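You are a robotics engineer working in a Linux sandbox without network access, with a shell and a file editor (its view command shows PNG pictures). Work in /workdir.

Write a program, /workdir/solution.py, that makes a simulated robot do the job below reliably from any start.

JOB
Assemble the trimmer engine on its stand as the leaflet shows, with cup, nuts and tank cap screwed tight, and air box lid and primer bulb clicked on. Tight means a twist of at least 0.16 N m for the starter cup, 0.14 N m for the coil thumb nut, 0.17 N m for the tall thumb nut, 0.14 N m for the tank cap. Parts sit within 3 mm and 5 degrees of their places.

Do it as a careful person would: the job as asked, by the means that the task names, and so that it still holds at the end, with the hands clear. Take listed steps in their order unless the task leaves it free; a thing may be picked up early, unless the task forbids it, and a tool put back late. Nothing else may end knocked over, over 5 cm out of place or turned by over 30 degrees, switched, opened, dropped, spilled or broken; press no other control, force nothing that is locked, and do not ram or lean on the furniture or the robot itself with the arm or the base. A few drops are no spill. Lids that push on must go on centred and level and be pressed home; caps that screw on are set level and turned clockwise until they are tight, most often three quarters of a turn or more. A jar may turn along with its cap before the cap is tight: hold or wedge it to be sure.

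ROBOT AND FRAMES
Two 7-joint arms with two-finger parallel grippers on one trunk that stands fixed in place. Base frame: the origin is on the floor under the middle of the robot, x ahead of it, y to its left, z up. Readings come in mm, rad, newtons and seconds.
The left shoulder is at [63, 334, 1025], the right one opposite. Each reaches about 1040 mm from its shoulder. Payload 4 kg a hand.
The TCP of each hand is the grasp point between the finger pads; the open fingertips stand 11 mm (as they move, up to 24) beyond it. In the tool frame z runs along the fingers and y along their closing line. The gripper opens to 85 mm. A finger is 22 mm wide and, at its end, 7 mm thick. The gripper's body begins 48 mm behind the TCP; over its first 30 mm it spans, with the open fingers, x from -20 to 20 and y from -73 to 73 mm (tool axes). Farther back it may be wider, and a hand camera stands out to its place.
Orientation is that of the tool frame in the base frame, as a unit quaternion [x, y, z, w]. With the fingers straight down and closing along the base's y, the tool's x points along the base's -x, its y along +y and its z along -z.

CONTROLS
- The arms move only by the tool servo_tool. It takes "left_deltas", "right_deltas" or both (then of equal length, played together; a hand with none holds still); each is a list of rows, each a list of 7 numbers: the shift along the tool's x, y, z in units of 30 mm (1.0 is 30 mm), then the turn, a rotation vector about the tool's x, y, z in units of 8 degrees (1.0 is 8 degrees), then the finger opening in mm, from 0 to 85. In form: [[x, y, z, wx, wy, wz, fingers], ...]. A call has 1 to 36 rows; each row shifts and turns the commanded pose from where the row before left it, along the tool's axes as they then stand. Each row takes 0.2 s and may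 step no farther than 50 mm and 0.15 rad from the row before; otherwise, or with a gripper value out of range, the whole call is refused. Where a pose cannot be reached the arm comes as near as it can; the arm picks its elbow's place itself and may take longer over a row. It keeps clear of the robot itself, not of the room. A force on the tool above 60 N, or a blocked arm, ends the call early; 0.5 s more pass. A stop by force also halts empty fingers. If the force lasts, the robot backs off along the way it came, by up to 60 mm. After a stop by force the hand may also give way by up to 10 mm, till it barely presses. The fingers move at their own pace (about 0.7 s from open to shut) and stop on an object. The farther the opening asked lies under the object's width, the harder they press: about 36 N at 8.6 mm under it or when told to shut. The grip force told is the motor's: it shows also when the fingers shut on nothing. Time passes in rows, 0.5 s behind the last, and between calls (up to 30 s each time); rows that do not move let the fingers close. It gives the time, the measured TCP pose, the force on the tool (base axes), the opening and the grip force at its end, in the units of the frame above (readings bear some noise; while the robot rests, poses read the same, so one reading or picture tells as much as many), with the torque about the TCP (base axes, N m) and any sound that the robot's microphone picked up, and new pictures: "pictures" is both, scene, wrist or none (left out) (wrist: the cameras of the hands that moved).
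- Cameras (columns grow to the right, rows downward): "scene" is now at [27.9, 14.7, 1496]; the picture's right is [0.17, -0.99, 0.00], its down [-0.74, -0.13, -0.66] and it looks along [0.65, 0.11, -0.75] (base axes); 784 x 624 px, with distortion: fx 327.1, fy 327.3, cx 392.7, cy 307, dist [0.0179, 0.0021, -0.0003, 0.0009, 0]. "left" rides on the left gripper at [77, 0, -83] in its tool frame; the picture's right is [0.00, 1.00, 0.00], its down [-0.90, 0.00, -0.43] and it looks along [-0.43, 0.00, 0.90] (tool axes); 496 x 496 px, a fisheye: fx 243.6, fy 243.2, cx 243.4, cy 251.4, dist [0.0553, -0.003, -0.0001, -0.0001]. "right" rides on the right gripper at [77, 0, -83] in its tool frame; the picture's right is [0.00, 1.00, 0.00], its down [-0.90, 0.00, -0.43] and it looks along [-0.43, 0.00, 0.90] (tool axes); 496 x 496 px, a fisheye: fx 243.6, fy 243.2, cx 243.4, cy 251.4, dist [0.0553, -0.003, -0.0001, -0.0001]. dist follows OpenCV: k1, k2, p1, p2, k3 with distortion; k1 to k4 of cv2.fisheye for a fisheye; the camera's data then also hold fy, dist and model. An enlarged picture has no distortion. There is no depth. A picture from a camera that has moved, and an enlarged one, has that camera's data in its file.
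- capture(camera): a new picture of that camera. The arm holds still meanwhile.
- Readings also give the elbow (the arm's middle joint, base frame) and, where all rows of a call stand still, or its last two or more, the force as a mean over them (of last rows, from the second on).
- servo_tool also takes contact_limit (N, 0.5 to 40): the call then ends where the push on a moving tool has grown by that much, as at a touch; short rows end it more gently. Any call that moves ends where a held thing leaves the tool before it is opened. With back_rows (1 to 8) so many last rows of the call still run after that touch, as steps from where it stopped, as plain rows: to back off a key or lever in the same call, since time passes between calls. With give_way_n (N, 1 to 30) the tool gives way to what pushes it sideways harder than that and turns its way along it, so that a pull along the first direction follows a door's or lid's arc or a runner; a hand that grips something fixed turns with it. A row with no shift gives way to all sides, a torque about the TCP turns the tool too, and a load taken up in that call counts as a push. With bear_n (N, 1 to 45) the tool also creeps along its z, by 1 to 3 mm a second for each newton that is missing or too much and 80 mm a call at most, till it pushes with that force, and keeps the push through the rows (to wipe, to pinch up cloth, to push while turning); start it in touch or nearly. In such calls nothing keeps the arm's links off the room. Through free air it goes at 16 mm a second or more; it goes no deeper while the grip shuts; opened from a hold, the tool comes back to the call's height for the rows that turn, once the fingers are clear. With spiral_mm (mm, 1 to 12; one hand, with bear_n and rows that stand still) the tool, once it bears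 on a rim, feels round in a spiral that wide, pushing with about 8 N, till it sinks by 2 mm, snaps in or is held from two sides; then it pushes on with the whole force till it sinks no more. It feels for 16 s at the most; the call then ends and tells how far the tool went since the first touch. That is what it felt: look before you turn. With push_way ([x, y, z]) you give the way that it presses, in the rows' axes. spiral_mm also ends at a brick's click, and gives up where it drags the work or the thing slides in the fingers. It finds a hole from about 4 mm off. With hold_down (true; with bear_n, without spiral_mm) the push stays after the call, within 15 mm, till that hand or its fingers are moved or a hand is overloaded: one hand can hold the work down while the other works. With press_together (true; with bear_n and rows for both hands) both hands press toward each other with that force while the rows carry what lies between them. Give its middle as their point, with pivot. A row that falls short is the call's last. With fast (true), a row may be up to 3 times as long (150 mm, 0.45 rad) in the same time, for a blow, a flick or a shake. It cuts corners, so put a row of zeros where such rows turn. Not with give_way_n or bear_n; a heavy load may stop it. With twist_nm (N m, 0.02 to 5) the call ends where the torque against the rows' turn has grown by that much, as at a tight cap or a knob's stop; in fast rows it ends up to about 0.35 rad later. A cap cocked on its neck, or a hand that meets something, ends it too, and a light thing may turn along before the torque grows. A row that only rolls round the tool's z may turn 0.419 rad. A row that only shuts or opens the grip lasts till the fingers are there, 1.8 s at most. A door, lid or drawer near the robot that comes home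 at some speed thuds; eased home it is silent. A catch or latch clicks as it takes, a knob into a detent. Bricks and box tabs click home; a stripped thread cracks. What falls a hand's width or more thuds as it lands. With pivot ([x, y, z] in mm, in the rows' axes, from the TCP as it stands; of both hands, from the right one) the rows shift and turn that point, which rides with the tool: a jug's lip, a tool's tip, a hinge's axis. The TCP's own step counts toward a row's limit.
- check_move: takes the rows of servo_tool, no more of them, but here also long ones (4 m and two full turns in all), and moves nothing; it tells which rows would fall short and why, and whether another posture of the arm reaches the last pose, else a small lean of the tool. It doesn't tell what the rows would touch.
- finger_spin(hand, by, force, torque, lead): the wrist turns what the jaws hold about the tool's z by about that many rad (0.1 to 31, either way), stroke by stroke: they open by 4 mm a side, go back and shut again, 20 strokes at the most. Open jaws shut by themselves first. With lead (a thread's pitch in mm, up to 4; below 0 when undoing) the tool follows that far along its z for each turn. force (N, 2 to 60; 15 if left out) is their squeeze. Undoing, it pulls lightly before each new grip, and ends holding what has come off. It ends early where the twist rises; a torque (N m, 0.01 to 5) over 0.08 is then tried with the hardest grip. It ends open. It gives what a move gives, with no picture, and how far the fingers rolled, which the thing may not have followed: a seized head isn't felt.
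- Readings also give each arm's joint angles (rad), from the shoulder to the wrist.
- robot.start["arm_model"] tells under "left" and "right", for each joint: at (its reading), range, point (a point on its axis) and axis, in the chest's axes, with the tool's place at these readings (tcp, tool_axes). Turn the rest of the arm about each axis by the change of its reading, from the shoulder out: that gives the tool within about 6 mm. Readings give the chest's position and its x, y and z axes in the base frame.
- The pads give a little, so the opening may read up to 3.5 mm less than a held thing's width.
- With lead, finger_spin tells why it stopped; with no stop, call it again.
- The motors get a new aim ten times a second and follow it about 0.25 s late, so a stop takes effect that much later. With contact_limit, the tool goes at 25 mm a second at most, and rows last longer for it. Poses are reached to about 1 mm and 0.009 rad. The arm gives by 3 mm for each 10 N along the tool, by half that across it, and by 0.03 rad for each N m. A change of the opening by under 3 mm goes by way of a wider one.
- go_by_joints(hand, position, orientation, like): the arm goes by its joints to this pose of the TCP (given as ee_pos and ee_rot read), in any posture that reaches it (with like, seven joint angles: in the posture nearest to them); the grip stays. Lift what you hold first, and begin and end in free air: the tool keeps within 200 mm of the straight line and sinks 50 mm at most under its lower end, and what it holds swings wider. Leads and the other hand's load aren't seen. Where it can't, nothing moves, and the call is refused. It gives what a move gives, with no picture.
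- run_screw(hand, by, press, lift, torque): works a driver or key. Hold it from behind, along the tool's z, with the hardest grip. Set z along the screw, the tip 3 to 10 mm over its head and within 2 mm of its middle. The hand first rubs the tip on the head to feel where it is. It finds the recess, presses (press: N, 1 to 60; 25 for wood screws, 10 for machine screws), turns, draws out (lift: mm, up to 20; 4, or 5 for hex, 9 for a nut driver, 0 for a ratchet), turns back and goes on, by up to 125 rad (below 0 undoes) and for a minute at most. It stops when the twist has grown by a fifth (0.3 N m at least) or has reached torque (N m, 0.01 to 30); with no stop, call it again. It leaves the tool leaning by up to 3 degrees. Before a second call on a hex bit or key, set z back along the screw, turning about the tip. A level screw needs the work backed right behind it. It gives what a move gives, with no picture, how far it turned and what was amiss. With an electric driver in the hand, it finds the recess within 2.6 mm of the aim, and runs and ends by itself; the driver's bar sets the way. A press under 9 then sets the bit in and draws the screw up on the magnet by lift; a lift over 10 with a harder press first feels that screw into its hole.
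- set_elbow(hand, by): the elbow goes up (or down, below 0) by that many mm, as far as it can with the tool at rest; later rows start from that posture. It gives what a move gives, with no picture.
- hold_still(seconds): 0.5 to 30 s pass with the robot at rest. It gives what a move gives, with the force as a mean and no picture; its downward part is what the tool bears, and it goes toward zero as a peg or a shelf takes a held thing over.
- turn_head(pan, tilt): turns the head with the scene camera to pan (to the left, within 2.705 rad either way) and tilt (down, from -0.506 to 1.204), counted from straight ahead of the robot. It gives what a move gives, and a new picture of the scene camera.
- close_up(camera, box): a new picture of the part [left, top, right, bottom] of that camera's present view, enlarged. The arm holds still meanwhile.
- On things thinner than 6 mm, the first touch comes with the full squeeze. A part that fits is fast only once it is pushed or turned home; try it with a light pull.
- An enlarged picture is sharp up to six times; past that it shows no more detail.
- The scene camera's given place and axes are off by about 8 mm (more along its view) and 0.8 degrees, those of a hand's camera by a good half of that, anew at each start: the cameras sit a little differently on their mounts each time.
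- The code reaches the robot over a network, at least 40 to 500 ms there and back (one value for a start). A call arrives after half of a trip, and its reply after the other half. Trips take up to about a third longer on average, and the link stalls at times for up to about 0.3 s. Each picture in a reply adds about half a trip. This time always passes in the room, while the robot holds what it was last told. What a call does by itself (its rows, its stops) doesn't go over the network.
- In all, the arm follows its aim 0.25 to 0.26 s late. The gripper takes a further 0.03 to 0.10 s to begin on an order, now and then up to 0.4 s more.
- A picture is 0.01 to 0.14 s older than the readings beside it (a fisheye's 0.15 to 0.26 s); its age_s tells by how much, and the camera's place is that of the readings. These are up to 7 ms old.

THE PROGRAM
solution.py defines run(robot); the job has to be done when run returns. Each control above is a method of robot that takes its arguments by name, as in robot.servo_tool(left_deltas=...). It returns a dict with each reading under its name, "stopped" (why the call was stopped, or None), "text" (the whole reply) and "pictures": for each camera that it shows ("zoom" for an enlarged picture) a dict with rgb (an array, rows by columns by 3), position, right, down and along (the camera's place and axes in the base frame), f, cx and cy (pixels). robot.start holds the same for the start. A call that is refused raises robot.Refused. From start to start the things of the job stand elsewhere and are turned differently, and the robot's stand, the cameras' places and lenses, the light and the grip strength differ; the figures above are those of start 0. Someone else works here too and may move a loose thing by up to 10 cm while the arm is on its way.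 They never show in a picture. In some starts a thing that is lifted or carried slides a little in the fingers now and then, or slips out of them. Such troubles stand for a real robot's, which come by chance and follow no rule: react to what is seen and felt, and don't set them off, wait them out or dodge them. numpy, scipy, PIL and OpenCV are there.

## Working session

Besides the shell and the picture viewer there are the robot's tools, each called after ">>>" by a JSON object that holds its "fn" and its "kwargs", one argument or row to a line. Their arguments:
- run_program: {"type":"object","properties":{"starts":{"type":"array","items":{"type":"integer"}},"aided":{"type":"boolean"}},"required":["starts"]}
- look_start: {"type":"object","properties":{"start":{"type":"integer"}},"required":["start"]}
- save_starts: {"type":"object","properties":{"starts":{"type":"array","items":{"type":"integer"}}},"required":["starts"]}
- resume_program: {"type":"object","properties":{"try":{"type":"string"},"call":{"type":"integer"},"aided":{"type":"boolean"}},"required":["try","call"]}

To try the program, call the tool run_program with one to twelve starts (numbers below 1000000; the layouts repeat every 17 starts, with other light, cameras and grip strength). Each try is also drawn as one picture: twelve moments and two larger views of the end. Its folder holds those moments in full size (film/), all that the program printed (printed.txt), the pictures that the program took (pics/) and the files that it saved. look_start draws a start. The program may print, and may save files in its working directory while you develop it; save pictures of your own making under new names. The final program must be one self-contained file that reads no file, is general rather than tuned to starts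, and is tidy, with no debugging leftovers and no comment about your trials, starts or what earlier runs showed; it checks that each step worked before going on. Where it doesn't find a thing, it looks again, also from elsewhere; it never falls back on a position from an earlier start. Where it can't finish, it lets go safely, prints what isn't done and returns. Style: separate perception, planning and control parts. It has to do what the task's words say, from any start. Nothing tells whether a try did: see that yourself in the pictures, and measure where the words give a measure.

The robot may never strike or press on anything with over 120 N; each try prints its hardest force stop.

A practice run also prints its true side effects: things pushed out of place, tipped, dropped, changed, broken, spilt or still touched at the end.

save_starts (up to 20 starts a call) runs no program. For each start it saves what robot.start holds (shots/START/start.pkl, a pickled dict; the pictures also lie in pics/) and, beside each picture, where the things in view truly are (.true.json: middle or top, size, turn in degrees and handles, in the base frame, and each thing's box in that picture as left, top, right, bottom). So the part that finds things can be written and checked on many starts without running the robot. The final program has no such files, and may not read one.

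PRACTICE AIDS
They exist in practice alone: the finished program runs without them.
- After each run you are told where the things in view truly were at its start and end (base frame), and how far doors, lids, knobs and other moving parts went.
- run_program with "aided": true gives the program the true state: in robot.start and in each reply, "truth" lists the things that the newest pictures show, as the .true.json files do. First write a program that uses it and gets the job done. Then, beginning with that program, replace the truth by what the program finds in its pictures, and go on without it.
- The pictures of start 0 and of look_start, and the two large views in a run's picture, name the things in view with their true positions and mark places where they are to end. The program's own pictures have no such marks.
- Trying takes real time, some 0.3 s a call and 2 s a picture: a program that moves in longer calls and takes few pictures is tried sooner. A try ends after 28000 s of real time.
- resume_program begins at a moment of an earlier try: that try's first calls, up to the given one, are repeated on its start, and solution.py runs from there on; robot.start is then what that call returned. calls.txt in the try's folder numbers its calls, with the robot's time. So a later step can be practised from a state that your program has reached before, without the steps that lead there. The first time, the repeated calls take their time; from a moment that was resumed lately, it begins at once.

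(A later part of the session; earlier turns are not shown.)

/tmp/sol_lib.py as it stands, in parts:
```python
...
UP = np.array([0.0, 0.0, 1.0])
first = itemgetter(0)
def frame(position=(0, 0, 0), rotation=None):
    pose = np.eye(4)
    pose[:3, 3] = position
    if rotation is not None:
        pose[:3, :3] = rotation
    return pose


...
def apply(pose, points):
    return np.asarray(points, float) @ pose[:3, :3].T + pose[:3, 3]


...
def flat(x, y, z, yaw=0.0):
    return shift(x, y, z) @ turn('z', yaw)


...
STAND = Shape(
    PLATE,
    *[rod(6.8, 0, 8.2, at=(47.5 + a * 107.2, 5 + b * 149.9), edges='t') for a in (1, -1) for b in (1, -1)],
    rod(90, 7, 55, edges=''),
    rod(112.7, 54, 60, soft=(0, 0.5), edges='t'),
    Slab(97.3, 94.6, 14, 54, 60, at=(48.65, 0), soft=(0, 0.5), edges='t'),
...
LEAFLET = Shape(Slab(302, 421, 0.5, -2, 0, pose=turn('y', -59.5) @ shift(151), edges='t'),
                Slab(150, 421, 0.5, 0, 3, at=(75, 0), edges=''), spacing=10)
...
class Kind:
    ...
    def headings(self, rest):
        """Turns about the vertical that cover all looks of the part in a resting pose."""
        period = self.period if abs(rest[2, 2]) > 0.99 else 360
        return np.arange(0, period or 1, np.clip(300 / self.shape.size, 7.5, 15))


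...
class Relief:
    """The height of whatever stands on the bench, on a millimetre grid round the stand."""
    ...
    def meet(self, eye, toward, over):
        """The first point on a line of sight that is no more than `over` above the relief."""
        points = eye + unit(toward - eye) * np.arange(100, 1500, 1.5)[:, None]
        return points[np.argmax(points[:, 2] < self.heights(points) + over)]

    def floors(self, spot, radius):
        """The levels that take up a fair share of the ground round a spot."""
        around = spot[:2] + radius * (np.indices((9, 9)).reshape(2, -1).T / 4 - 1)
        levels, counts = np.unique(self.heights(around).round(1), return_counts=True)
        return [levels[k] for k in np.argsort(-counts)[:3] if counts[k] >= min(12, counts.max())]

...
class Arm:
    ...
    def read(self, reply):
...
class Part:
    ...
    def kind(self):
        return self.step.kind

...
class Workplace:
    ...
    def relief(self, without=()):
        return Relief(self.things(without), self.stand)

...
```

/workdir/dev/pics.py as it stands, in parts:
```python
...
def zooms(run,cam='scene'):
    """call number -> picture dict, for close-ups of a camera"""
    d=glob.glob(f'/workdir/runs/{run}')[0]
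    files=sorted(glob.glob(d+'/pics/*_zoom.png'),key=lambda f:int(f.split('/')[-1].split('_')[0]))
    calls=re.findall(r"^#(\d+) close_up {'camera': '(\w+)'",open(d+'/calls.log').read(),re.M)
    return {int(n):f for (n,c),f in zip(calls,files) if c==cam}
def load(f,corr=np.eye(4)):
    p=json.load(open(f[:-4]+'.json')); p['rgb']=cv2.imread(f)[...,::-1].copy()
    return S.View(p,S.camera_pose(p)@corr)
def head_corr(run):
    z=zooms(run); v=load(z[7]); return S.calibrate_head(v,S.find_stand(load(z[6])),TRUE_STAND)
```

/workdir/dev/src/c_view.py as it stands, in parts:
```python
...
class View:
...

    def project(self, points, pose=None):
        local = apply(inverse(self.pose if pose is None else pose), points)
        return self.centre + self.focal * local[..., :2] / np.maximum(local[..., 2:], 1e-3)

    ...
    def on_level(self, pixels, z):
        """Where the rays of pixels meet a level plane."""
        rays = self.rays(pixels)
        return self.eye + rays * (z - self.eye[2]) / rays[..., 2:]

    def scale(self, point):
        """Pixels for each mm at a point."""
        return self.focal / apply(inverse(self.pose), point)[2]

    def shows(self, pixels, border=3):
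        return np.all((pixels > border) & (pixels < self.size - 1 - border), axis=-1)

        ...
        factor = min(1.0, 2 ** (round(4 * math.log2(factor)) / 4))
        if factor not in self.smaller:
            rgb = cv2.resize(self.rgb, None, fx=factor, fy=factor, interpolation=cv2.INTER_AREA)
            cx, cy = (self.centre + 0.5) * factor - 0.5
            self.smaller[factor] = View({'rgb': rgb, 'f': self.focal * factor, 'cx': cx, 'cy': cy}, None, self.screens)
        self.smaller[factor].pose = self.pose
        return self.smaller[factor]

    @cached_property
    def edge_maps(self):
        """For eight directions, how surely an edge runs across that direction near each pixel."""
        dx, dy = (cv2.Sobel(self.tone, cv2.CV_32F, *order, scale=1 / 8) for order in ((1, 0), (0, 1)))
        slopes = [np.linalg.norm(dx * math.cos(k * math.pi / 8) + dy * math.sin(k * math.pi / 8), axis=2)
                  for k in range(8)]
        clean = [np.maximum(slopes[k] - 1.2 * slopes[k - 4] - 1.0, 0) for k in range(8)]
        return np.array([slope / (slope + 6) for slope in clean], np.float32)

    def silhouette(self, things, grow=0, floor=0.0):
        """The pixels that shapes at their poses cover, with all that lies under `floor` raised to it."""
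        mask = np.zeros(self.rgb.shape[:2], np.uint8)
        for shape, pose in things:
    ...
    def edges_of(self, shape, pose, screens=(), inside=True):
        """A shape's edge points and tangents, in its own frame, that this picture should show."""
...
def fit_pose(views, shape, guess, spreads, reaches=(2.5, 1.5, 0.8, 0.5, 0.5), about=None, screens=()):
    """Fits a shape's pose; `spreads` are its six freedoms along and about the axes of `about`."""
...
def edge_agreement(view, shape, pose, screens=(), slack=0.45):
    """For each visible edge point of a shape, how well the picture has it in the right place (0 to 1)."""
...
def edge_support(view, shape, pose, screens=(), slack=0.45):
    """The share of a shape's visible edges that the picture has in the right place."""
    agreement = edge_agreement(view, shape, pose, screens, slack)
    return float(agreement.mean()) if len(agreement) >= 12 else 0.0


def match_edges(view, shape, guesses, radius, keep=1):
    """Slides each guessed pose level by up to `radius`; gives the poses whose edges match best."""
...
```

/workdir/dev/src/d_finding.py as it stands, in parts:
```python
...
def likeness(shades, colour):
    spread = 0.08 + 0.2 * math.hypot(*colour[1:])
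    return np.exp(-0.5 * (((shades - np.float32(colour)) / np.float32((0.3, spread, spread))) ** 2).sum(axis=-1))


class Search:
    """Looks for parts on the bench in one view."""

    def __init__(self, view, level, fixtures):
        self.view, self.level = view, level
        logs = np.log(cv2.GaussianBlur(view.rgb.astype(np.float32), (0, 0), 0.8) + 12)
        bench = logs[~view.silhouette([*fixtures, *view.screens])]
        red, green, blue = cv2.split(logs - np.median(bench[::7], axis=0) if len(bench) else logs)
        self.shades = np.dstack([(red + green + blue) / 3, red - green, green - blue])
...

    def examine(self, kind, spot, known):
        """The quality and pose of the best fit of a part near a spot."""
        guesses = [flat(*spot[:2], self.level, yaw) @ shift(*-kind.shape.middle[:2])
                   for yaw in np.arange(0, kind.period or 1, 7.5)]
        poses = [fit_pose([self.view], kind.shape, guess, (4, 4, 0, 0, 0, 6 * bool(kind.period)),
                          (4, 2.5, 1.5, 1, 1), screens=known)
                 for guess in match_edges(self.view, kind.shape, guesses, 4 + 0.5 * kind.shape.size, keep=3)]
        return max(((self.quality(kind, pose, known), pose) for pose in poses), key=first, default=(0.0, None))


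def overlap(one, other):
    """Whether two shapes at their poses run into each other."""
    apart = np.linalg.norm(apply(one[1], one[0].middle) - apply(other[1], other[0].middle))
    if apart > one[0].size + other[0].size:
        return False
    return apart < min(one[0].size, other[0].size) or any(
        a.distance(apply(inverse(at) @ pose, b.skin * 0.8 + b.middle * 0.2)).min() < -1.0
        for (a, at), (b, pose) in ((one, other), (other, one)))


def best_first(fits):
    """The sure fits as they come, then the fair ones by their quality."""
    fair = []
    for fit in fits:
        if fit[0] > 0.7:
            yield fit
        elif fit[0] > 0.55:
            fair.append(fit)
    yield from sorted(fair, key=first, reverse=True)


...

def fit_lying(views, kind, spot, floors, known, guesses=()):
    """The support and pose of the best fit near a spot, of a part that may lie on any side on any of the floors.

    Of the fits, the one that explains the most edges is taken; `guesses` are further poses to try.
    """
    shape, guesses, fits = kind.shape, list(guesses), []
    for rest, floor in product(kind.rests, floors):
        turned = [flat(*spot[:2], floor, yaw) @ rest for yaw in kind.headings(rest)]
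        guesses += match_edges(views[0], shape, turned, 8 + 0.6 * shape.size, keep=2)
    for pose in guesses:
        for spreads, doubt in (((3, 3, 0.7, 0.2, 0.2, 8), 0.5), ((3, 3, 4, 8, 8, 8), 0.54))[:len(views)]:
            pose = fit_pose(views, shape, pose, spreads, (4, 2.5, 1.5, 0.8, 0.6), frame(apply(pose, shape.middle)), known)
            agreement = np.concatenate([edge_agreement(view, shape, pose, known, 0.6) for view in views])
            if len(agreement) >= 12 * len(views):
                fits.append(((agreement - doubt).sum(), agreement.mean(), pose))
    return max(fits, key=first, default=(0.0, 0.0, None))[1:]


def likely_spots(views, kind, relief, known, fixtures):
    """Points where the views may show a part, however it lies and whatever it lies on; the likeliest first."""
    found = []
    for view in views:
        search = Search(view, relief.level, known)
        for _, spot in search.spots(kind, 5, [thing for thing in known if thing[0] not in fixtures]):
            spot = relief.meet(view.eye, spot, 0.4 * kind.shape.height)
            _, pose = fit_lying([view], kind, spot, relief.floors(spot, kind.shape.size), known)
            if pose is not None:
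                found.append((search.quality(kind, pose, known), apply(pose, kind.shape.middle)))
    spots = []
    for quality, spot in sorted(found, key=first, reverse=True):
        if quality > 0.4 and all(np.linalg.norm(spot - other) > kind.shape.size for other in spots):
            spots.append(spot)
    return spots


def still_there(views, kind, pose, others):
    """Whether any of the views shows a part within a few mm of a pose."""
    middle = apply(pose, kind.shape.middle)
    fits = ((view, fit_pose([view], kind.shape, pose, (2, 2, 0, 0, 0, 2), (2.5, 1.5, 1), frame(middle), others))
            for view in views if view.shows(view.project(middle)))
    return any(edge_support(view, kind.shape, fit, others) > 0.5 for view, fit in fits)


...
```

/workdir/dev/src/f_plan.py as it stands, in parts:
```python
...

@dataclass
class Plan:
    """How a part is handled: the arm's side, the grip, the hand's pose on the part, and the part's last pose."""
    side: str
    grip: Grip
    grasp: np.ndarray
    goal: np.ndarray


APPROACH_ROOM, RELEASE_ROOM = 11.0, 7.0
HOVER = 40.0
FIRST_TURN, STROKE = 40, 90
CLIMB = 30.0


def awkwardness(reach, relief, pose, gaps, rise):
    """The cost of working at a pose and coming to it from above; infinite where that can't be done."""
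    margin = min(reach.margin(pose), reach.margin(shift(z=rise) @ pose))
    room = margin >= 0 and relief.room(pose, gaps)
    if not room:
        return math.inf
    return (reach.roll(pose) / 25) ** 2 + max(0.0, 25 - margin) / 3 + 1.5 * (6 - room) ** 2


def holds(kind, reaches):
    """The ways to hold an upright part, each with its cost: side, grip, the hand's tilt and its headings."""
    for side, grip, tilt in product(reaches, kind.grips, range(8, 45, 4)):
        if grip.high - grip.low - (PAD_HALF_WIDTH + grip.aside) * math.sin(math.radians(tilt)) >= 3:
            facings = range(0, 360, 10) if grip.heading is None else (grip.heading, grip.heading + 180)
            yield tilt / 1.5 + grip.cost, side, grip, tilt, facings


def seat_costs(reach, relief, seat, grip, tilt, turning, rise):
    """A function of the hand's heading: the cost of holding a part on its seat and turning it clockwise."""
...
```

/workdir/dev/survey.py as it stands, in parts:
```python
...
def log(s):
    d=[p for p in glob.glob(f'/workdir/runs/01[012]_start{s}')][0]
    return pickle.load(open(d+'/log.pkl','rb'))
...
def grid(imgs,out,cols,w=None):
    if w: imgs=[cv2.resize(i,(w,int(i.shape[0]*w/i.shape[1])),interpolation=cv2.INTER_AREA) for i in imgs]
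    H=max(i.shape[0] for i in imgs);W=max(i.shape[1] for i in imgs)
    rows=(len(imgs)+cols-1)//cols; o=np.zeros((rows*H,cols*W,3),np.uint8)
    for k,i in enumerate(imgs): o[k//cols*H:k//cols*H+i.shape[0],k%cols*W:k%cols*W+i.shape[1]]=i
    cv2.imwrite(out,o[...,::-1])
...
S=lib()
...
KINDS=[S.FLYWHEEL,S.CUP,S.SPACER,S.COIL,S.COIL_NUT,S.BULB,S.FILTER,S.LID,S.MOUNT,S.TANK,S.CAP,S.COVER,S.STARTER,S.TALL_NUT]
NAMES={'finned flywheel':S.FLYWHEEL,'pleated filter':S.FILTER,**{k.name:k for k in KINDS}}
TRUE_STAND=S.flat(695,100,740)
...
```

```bash
cd /workdir/dev; cat tright.py pics.py survey.py nt.sh; grep -h "survey" ../runs/027*/notes.txt | cut -c1-200 | sort | uniq -c | sort -rn | head -30
```

```text
from survey import *
import time,sys
lay=pickle.load(open('layouts.pkl','rb'))
reaches={'left':S.Reach((60,330,1025)),'right':S.Reach((60,-330,1025))}
rng=np.random.default_rng(int(sys.argv[1]))
for i in [1,2,4,5,7,8,9,10,12,13,16]:
    kind=S.STEPS[i].kind
    for rest in kind.rests:
        if S.lean(rest)<1: continue
        o=[];t0=time.time()
        for trial in range(3):
            lf,P=lay[rng.integers(17)]; places=[S.apply(p,x.kind.shape.middle*(1,1,0)) for p,x in zip(P,S.STEPS)]
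            P=[TRUE_STAND@S.shift(*x.seat) if j<i else p for j,(x,p) in enumerate(zip(S.STEPS,P))]
            things=[(S.STAND,TRUE_STAND),(S.LEAFLET,lf)]+[(x.kind.shape,p) for j,(x,p) in enumerate(zip(S.STEPS,P)) if j!=i]
            rel=S.Relief(things,TRUE_STAND)
            pose=S.flat(*places[i],rng.uniform(0,360))@rest
            pl=S.plan_righting(kind,pose,S.bench_places(places,740),rel,reaches)
            if pl is None: o.append('NONE'); continue
            a,b=pose@pl.grasp,pl.goal@pl.grasp; r=reaches[pl.side]
            tl=lambda h: np.degrees(np.arctan2(h[2,0],-h[2,2]))
            o.append('%s g%d t%d>%d r%d/%d lean%d d%d'%(pl.side[0],kind.grips.index(pl.grip),tl(a),tl(b),r.roll(a),r.roll(b),S.lean(pl.goal),np.linalg.norm((pose-pl.goal)[:2,3])))
        print(kind.name[-10:],round(S.lean(rest)),'%.0fs'%((time.time()-t0)/3),' | '.join(o))
from survey import *
import re
def zooms(run,cam='scene'):
    """call number -> picture dict, for close-ups of a camera"""
    d=glob.glob(f'/workdir/runs/{run}')[0]
    files=sorted(glob.glob(d+'/pics/*_zoom.png'),key=lambda f:int(f.split('/')[-1].split('_')[0]))
    calls=re.findall(r"^#(\d+) close_up {'camera': '(\w+)'",open(d+'/calls.log').read(),re.M)
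    return {int(n):f for (n,c),f in zip(calls,files) if c==cam}
def load(f,corr=np.eye(4)):
    p=json.load(open(f[:-4]+'.json')); p['rgb']=cv2.imread(f)[...,::-1].copy()
    return S.View(p,S.camera_pose(p)@corr)
def head_corr(run):
    z=zooms(run); v=load(z[7]); return S.calibrate_head(v,S.find_stand(load(z[6])),TRUE_STAND)
import pickle,glob,json,numpy as np,cv2
def lib():
    ns={}
    src=''.join(open(f).read() for f in sorted(glob.glob('/workdir/dev/src/*.py')))
    open('/tmp/sol_lib.py','w').write(src)
    import importlib,sys
    sys.path.insert(0,'/tmp'); import sol_lib; return sol_lib
def log(s):
    d=[p for p in glob.glob(f'/workdir/runs/01[012]_start{s}')][0]
    return pickle.load(open(d+'/log.pkl','rb'))
def truth(s):
    f=glob.glob(f'/workdir/shots/{s}/pics/*scene.true.json')[0]
    return json.load(open(f))
def grid(imgs,out,cols,w=None):
    if w: imgs=[cv2.resize(i,(w,int(i.shape[0]*w/i.shape[1])),interpolation=cv2.INTER_AREA) for i in imgs]
    H=max(i.shape[0] for i in imgs);W=max(i.shape[1] for i in imgs)
    rows=(len(imgs)+cols-1)//cols; o=np.zeros((rows*H,cols*W,3),np.uint8)
    for k,i in enumerate(imgs): o[k//cols*H:k//cols*H+i.shape[0],k%cols*W:k%cols*W+i.shape[1]]=i
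    cv2.imwrite(out,o[...,::-1])
np.set_printoptions(suppress=True,precision=2,linewidth=170)
S=lib()
def view(e):
    v=S.View(e,e['pose'],[(S.fingers_shape(85),e['tool'])] if e.get('tool') is not None else [])
    return v
def draw(v,items,k=1,im=None,col=(0,255,0),screens=()):
    if im is None: im=cv2.resize(v.rgb,None,fx=k,fy=k,interpolation=cv2.INTER_CUBIC)
    for shape,pose in items:
        P,T=v.edges_of(shape,pose,screens)
        for u in v.project(S.apply(pose,P)): cv2.circle(im,tuple(np.round(((u+0.5)*k-0.5)*16).astype(int)),14,col,-1,cv2.LINE_AA,4)
    return im
KINDS=[S.FLYWHEEL,S.CUP,S.SPACER,S.COIL,S.COIL_NUT,S.BULB,S.FILTER,S.LID,S.MOUNT,S.TANK,S.CAP,S.COVER,S.STARTER,S.TALL_NUT]
NAMES={'finned flywheel':S.FLYWHEEL,'pleated filter':S.FILTER,**{k.name:k for k in KINDS}}
TRUE_STAND=S.flat(695,100,740)
def true_parts(s):
    out=[]
    for t in truth(s)['things']:
        k=NAMES.get(t['name'])
        if k is None: continue
        yaw=t['yaw']+90
        p=S.flat(t['centre'][0],t['centre'][1],740,yaw)@S.shift(-k.shape.middle[0],-k.shape.middle[1])
        out.append((k,p))
    return out
def scene_views(s):
    l=log(s); vs=[view(e) for e in l['scene']]
    st=S.fit_pose([vs[4]],S.STAND,l['stand'],[10,10,20,0,0,3],reaches=(8,5,3,2))
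    c0=S.inverse(vs[4].pose)@TRUE_STAND@S.inverse(st)@vs[4].pose
    c0=S.frame(c0[:3,3]) if 0 else c0
    six=S.untwist(c0)
    n=S.fit_edges([vs[4]],S.STAND,lambda n,c:(c@c0@S.twist(n),TRUE_STAND),[8,8,12,.8,.8,.8],(3,2,1.2,1,1))
    for v in vs: v.pose=v.pose@c0@S.twist(n)
    return vs
#!/bin/bash
# nt.sh run from to [exclude-regex]
awk -F: -v a=$2 -v b=$3 '$1>=a && $1<=b' /workdir/runs/$1*/notes.txt | grep -Ev "${4:-^$}" | sed -E 's/stopped in row ([0-9]+) \((left|right) hand\): /STOP\1 /; s/the force on the tool changed.*/contact/; s/; the commanded pose is now the measured one//' | cut -c1-${W:-190}
      3 51: survey []
      3 50: survey []
      2 282: survey []
      2 272: survey []
      2 262: survey []
      2 252: survey []
      2 242: survey []
      2 232: survey []
      2 222: survey []
      2 212: survey []
      2 1369: survey []
      1 857: survey []
      1 73: survey []
      1 64: survey []
      1 302: survey []
      1 292: survey []
      1 202: survey []
      1 201: survey []
      1 184: survey []
      1 180: survey []
      1 174: survey []
      1 164: survey []
      1 158: survey []
      1 154: survey []
      1 1492: survey []
      1 1482: survey []
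      1 1471: survey []
      1 1461: survey []
      1 1451: survey []
      1 144: survey []
```

```bash
cd /workdir/runs; for r in 027_start18 027_start20 027_start23 027_start19; do echo == $r; grep -E "####.*Screw|stroke|TWISTS" $r/notes.txt | awk '/####/{printf("\n%s %s: ",$4,$5);next} /stroke/{printf("%s", (index($0,"stopped")||index($0,"twist"))?"S":".");next} /TWISTS/{n=split($0,a,"best "); split(a[2],b," "); printf("[%s]",b[1])}'; echo; done; grep stroke 027_start18/notes.txt | sed -n 10,14p | cut -c1-330
```

```text
== 027_start18
.
starter cup: ...........S[0.23].
coil thumb: .......................S[0.09]S[0.00]S[0.00]S[0.13]S[0.12]S[0.11]S[0.14]S[0.14]S[0.15]S[0.19].
coil thumb: .......................S[0.09]S[0.13]S[0.10]S[0.10]S[0.14]S[0.14]S[0.14]S[0.14]S[0.14]S[0.17].
tank cap: .......S[0.22].
tall thumb: .......................S[0.12]S[0.14]S[0.14]S[0.12]S[0.10]S[0.13]S[0.10]S[0.00]S[0.10]S[0.13]S[0.11]S[0.00]S[0.00]S[0.13]S[0.00]S[0.00]S[0.00]S[0.00]S[0.00]S[0.19]S[0.14]S[0.14]S[0.16]S[0.15]S[0.14]S[0.22].
tall thumb: .....................S[0.00]S[0.20]
== 027_start20
.
starter cup: ...........S[0.27].
coil thumb: .......................S[0.15]S[0.17].
coil thumb: .......................S[0.17].
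tank cap: .......S[0.20].
tall thumb: ........................S[0.22].
tall thumb: .....................S[0.00]S[0.00]S[0.31]
== 027_start23
.
starter cup: ...........S[0.23].
coil thumb: .......................S[0.20].
coil thumb: .......................S[0.19].
tank cap: .......S[0.20].
tall thumb: .......................S[0.20].
tall thumb: .......................S[0.33]
== 027_start19
.
starter cup: ...........S[0.25].
coil thumb: .......................S[0.11]S[0.13]S[0.16]S[0.15]S[0.16]S[0.19].
coil thumb: ........................S[0.14]S[0.14]S[0.15]S[0.15]S[0.16]..
tall thumb: ........................S[0.14]S[0.12]S[0.15]S[0.17]S[0.22].
tall thumb: .......................S[0.00]S[0.23]
104: stroke at [-0.17 -0.25 0.17 0.11 -0.04 -89.8] F [0.30 0.50 1.8] M [-0.01 0.04 0.00] 36.10 
106: stroke at [-0.33 0.61 1.6 -0.18 0.14 -90.1] F [-2.2 -0.50 2.5] M [0.03 0.01 -0.03] 36.10 
108: stroke at [0.39 -1.3 1.1 -0.26 -0.02 -90.2] F [-0.30 -1.8 2.0] M [0.01 0.00 -0.01] 35.90 
110: stroke at [0.35 -0.39 1.1 -0.09 -0.04 -48.5] F [-0.40 0.00 1.2] M [0.01 -0.03 -0.19] 34.70 stopped in row 9 (left hand): the torque grew by the amount asked; the commanded pose is now the measured one
189: stroke at [-0.25 -0.47 3.9 -0.05 -0.05 -39.9] F [-0.60 0.10 2.5] M [-0.03 0.00 -0.03] 18.40 
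```

```bash
cd /workdir/dev; cp -r src src_v27; python3 - <<'EOF'
import re
def sub(f,a,b,cnt=1):
    s=open(f).read(); assert s.count(a)>=1,(f,a[:60]); open(f,'w').write(s.replace(a,b,cnt))
def between(f,a,b,new):
    s=open(f).read(); i=s.index(a); j=s.index(b,i) if b else len(s); open(f,'w').write(s[:i]+new+s[j:])

# ---------------- view
sub('src/c_view.py','''    def project(self, points, pose=None):''','''    @cached_property
    def logs(self):
        return np.log(cv2.GaussianBlur(self.rgb.astype(np.float32), (0, 0), 0.8) + 12)

    def project(self, points, pose=None):''')

# ---------------- finding
f='src/d_finding.py'
between(f,'class Search:','    def examine(self','''def exposure(views, shape, pose, known):
    """A factor that discounts a fit where the known things would hide most of the shape."""
    shown, whole = (sum(len(view.edges_of(shape, pose, screens)[0]) for view in views) for screens in (known, ()))
    return min(1.0, 0.55 + 0.65 * shown / max(whole, 1))


class Search:
    """Looks for parts on the bench in one view."""

    def __init__(self, view, level, fixtures):
        self.view, self.level = view, level
        bench = view.logs[~view.silhouette([*fixtures, *view.screens])]
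        red, green, blue = cv2.split(view.logs - np.median(bench[::7], axis=0) if len(bench) else view.logs)
        self.shades = np.dstack([(red + green + blue) / 3, red - green, green - blue])
        self.scale = view.scale(view.on_level(view.size / 2, level))

    def peaks(self, merit, kind, count, least):
        """Merits and places of the best patches of a part's size."""
        reach = kind.shape.size * self.scale
        for _ in range(2):
            merit = cv2.blur(merit, (2 * int(0.55 * reach) + 1,) * 2)
        for _ in range(count):
            _, best, _, pixel = cv2.minMaxLoc(merit)
            if best < least:
                break
            cv2.circle(merit, pixel, int(1.3 * reach), 0, -1)
            yield best, self.view.on_level(pixel, self.level + 0.6 * kind.shape.height)

    def spots(self, kind, count, known):
        """Merits and places of spots that have edges and a part's colour over about its size."""
        free = ~self.view.silhouette([*known, *self.view.screens], grow=2, floor=self.level + 0.6 * kind.shape.height)
        near = np.ones((2 * int(3 * self.scale) + 1,) * 2)
        busy = cv2.dilate(free * np.clip(2.5 * self.view.edge_maps.max(axis=0) - 0.5, 0, 1), near)
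        return self.peaks(likeness(self.shades, kind.colour) * busy * free, kind, count, 0.06)

    def quality(self, kind, pose, known):
        """How well the edges and the colour at a pose agree with a part, from 0 to 1."""
        view, shape = self.view, kind.shape
        inside = view.silhouette([(shape, pose)])
        if inside.sum() < 20:
            return 0.0
        shown = view.shows(view.project(apply(pose, shape.skin))).mean() * exposure([view], shape, pose, known)
        colour = np.percentile(likeness(self.shades[inside], kind.colour), 75)
        return shown * edge_support(view, shape, pose, known) * min(1.0, 2 * colour)

''')
sub(f,'''def overlap(one, other):''','''@dataclass
class Memory:
    """A view, and the things that were known to stand on the bench when it was taken."""
    view: View
    things: list


class Change(Search):
    """What is new in a view against a remembered one from about the same place; known moves count little."""

    def __init__(self, memory, view, level, things):
        super().__init__(view, level, things)
        source = memory.view.project(view.on_level(np.indices(view.size).T, level + 25)).astype(np.float32)
        old = cv2.remap(memory.view.logs, source, None, cv2.INTER_LINEAR, borderMode=cv2.BORDER_REPLICATE)
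        new = view.logs - np.median((view.logs - old)[::5, ::5], axis=(0, 1))
        near = np.ones((2 * int(self.scale) + 1,) * 2)
        beyond = np.maximum(new - cv2.dilate(old, near), cv2.erode(old, near) - new).max(axis=2)
        moved = [thing for these, those in ((things, memory.things), (memory.things, things)) for thing in these
                 if not any(thing[1] is other[1] for other in those)]
        weight = (1 - 0.75 * view.silhouette(moved, grow=4)) * ~view.silhouette(view.screens, grow=8)
        self.news = np.float32(np.clip((beyond - 0.05) / 0.1, 0, 1) * memory.view.shows(source) * weight)

    def spots(self, kind, count, known):
        """Merits and places of spots that are new over about a part's size, the more so with its colour."""
        return self.peaks(self.news * (0.4 + 0.6 * likeness(self.shades, kind.colour)), kind, count, 0.03)

    def share(self, shape, pose):
        """How much of a shape's place in the picture is new."""
        inside = self.view.silhouette([(shape, pose)])
        return float(self.news[inside].mean()) if inside.sum() > 20 else 0.0


def overlap(one, other):''')
sub(f,'fit[0] > 0.7:','fit[0] > 0.85:')
between(f,'def fit_lying(','def still_there','''def fit_lying(views, kind, spot, floors, known, guesses=()):
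    """The support and pose of the best fit near a spot, of a part that may lie on any side on any of the floors.

    Of the fits, the one that explains the most edges is taken; `guesses` are further poses to try.
    """
    shape, guesses, fits = kind.shape, list(guesses), []
    for rest, floor in product(kind.rests, floors):
        turned = [flat(*spot[:2], floor, yaw) @ rest for yaw in kind.headings(rest)]
        guesses += match_edges(views[0], shape, turned, 10 + 0.6 * shape.size, keep=2)
    for pose in guesses:
        for spreads, doubt in (((3, 3, 0.7, 0.2, 0.2, 8), 0.5), ((3, 3, 4, 8, 8, 8), 0.54))[:len(views)]:
            pose = fit_pose(views, shape, pose, spreads, (4, 2.5, 1.5, 0.8, 0.6), frame(apply(pose, shape.middle)), known)
            agreement = np.concatenate([edge_agreement(view, shape, pose, known, 0.6) for view in views])
            if len(agreement) >= 12 * len(views):
                fits.append(((agreement - doubt).sum(), agreement.mean(), pose))
    return max(fits, key=first, default=(0.0, 0.0, None))[1:]


def new_spots(changes, kind, relief):
    """Points where something like a part has turned up; the likeliest first."""
    found = [(merit * share, relief.meet(change.view.eye, spot + over * UP, 0.4 * kind.shape.height))
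             for change in changes for merit, spot in change.spots(kind, 3, ()) for over, share in ((0, 1), (9, 0.5))]
    return [spot for _, spot in sorted(found, key=first, reverse=True)]


def likely_spots(views, kind, relief, known, fixtures):
    """Points where the views may show a part, however it lies and whatever it lies on; the likeliest first."""
    found = []
    for view in views:
        search = Search(view, relief.level, known)
        for masks in (known, [thing for thing in known if thing[0] not in fixtures]):
            for _, spot in search.spots(kind, 3, masks):
                spot = relief.meet(view.eye, spot, 0.4 * kind.shape.height)
                _, pose = fit_lying([view], kind, spot, relief.floors(spot, kind.shape.size), known)
                if pose is not None:
                    found.append((search.quality(kind, pose, known), apply(pose, kind.shape.middle)))
    return [spot for quality, spot in sorted(found, key=first, reverse=True) if quality > 0.4]


def distinct(spots, apart, seen):
    """Those of the spots that lie apart from each other and from the spots `seen`, to which they are added."""
    for spot in spots:
        if all(np.linalg.norm(spot - other) > apart for other in seen):
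            seen.append(spot)
            yield spot


''')
EOF
cat > tchg.py <<'EOF'
from pics import *
import sys,time
for run in sys.argv[1:]:
    d=glob.glob(f'/workdir/runs/{run}')[0]
    z=zooms(run); ks=sorted(z); corr=head_corr(run)
    groups=[k for k in ks if k+1 in z and k+2 in z and k>7]
    print(run,groups[:12], sorted(f.split('/')[-1] for f in glob.glob(d+'/wide*'))[:8])
EOF
python3 tchg.py 027_start19 027_start22 029_start18 027_start18 027_start20 027_start21; grep -E "TROUBLE|####" ../runs/029_start18/notes.txt | head; grep -E "TROUBLE" ../runs/027_start{18,19,20,22}/notes.txt | awk -F/ '{print $3 $4}' | head -20
```

```text
027_start19 [48, 62, 1197, 1207, 1217, 1227, 1237, 1247, 1257, 1267, 1277, 1287] ['wide0076.pkl', 'wide1359.pkl']
027_start22 [48, 124, 156, 178, 200, 210, 220, 230, 240, 250, 260, 270] ['wide0138.pkl', 'wide0170.pkl', 'wide0192.pkl']
029_start18 [49, 81, 115, 143, 153, 169, 179, 189, 199] ['wide0095.pkl', 'wide0129.pkl']
027_start18 [49, 1367] ['wide1381.pkl']
027_start20 [48, 71] ['wide0085.pkl']
027_start21 [49, 142, 152, 162, 172, 182, 199, 210, 220, 230, 240, 250] ['wide0869.pkl']
51: #### 2 coil spacer Placing left tilt 20 20 grip 0 from [569.0 114.0 740.0] 0
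71: #### 3 coil spacer Placing right tilt 32 32 grip 0 from [615.0 202.0 740.0] 0
79: TROUBLE the fingers did not shut on it
101: #### 3 coil spacer Placing right tilt 20 20 grip 1 from [577.0 253.0 740.0] 0
113: TROUBLE the right arm did not get there (stopped in row 19 (right hand): the held thing left the tool; the commanded pose is now the measured one)
141: TROUBLE no hand can get at it
151: TROUBLE no hand can get at it
161: #### 3 coil spacer Carrying left tilt 54 47 grip 0 from [992.0 121.0 857.0] 8
167: TROUBLE the fingers did not shut on it
177: TROUBLE no hand can get at it
027_start18notes.txt:1365: TROUBLE the left arm did not get there (stopped in row 9 (left hand): the held thing left the tool; the commanded pose is now the measured one)
027_start19notes.txt:60: TROUBLE the left arm did not get there (stopped in row 11 (left hand): the held thing left the tool; the commanded pose is now the measured one)
027_start19notes.txt:1195: TROUBLE the left arm did not get there (stopped in row 11 (left hand): the held thing left the tool; the commanded pose is now the measured one)
027_start19notes.txt:1205: TROUBLE no hand can get at it
027_start19notes.txt:1215: TROUBLE no hand can get at it
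027_start19notes.txt:1225: TROUBLE no hand can get at it
027_start19notes.txt:1235: TROUBLE no hand can get at it
027_start19notes.txt:1245: TROUBLE no hand can get at it
027_start19notes.txt:1255: TROUBLE no hand can get at it
027_start19notes.txt:1265: TROUBLE no hand can get at it
027_start19notes.txt:1275: TROUBLE no hand can get at it
027_start19notes.txt:1285: TROUBLE no hand can get at it
027_start19notes.txt:1295: TROUBLE no hand can get at it
027_start19notes.txt:1305: TROUBLE no hand can get at it
027_start19notes.txt:1315: TROUBLE no hand can get at it
027_start19notes.txt:1325: TROUBLE no hand can get at it
027_start19notes.txt:1365: TROUBLE no hand can get at it
027_start19notes.txt:1375: TROUBLE no hand can get at it
027_start19notes.txt:1385: TROUBLE no hand can get at it
027_start19notes.txt:1395: TROUBLE no hand can get at it
```

```bash
cd /workdir/dev; cat > tchg.py <<'EOF'
from pics import *
import sys,time
lay=pickle.load(open('layouts.pkl','rb'))
SH={k.name:k.shape for k in KINDS}; SH.update(STAND=S.STAND,LEAFLET=S.LEAFLET)
ims=[]
for run,a,b,w in [('027_start19',48,62,'wide0076'),('027_start19',48,1197,'wide1359'),('027_start22',48,124,'wide0138'),('029_start18',49,115,'wide0129'),('029_start18',49,81,'wide0095'),('027_start18',49,1367,'wide1381'),('027_start20',48,71,'wide0085')]:
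    d=glob.glob(f'/workdir/runs/{run}')[0]; z=zooms(run); corr=head_corr(run)
    W=pickle.load(open(f'{d}/{w}.pkl','rb')); kind=NAMES[W['kind']]
    now=[(SH[n],p) for n,p in W['known']]
    lf,P=lay[int(run.split('start')[1])%17]
    then=[(S.STAND,TRUE_STAND),(S.LEAFLET,lf)]+[(x.kind.shape,p) for x,p in zip(S.STEPS,P)]
    then=[next((t for t in now if t[0] is s and np.linalg.norm((t[1]-p)[:3,3])<8),(s,p)) for s,p in then]
    t0=time.time()
    ch=[S.Change(S.Memory(load(z[a+k],corr),then),load(z[b+k],corr),740,now) for k in range(3)]
    rel=S.Relief(now,TRUE_STAND)
    sp=list(S.distinct(S.new_spots(ch,kind,rel),0.6*kind.shape.size+4,[]))
    print(run,kind.name,'%.1fs'%(time.time()-t0),np.round(sp[:5]).astype(int).tolist(),[round(m,2) for c in ch for m,_ in c.spots(kind,3,())])
    t=W['truth']; print('   ',[np.round(x['centre']).tolist() for x in t if x['name'].split()[-1]==kind.name.split()[-1]])
    c=max(ch,key=lambda c:max([m for m,_ in c.spots(kind,1,())]+[0]))
    ims+=[c.view.rgb,np.dstack([(c.news*255).astype(np.uint8)]*3)]
grid(ims,'m.png',4,w=480)
EOF
python3 tchg.py
```

```text
027_start19 flywheel 1.4s [[598, 251, 751], [538, 264, 751], [536, 353, 751]] [0.55, 0.26, 0.19, 0.52, 0.29, 0.25]
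    [[589.0, 262.0, 759.0]]
027_start19 tank cap 1.2s [[890, 424, 747], [853, 435, 747], [867, 389, 747], [669, -216, 746], [587, -81, 746]] [0.22, 0.2, 0.18, 0.4, 0.34, 0.34, 0.4, 0.35, 0.35]
    []
027_start22 coil spacer 1.0s [[525, 272, 743], [546, 390, 744], [536, 382, 743], [516, 263, 744], [535, 276, 744]] [0.12, 0.09, 0.04, 0.56, 0.46, 0.43, 0.8, 0.73, 0.7]
    [[574.0, 319.0, 745.0], [607.0, -9.0, 745.0]]
029_start18 coil spacer 1.0s [[737, 95, 803], [609, 212, 743], [563, 124, 744], [609, 201, 744]] [0.47, 0.22, 0.22, 0.35, 0.33, 0.16]
    [[735.0, 96.0, 805.0], [757.0, 126.0, 805.0]]
029_start18 coil spacer 1.0s [[578, 254, 744], [571, 261, 743], [567, 250, 744]] [0.5, 0.39, 0.3, 0.6, 0.52, 0.39]
    [[577.0, 253.0, 745.0], [757.0, 126.0, 805.0]]
027_start18 fuel tank 1.2s [[713, 471, 766], [587, -242, 766], [611, -90, 766], [529, 335, 766], [664, 101, 846]] [0.12, 0.08, 0.06, 0.09, 0.08, 0.08, 0.21, 0.09, 0.08]
    [[748.0, 501.0, 773.0]]
027_start20 starter cup 1.1s [[555, 363, 746], [567, 241, 746], [585, 315, 746], [541, 348, 746], [697, 56, 805]] [0.05, 0.19, 0.18, 0.16, 0.24, 0.21, 0.19]
    [[586.0, 314.0, 748.0]]
```

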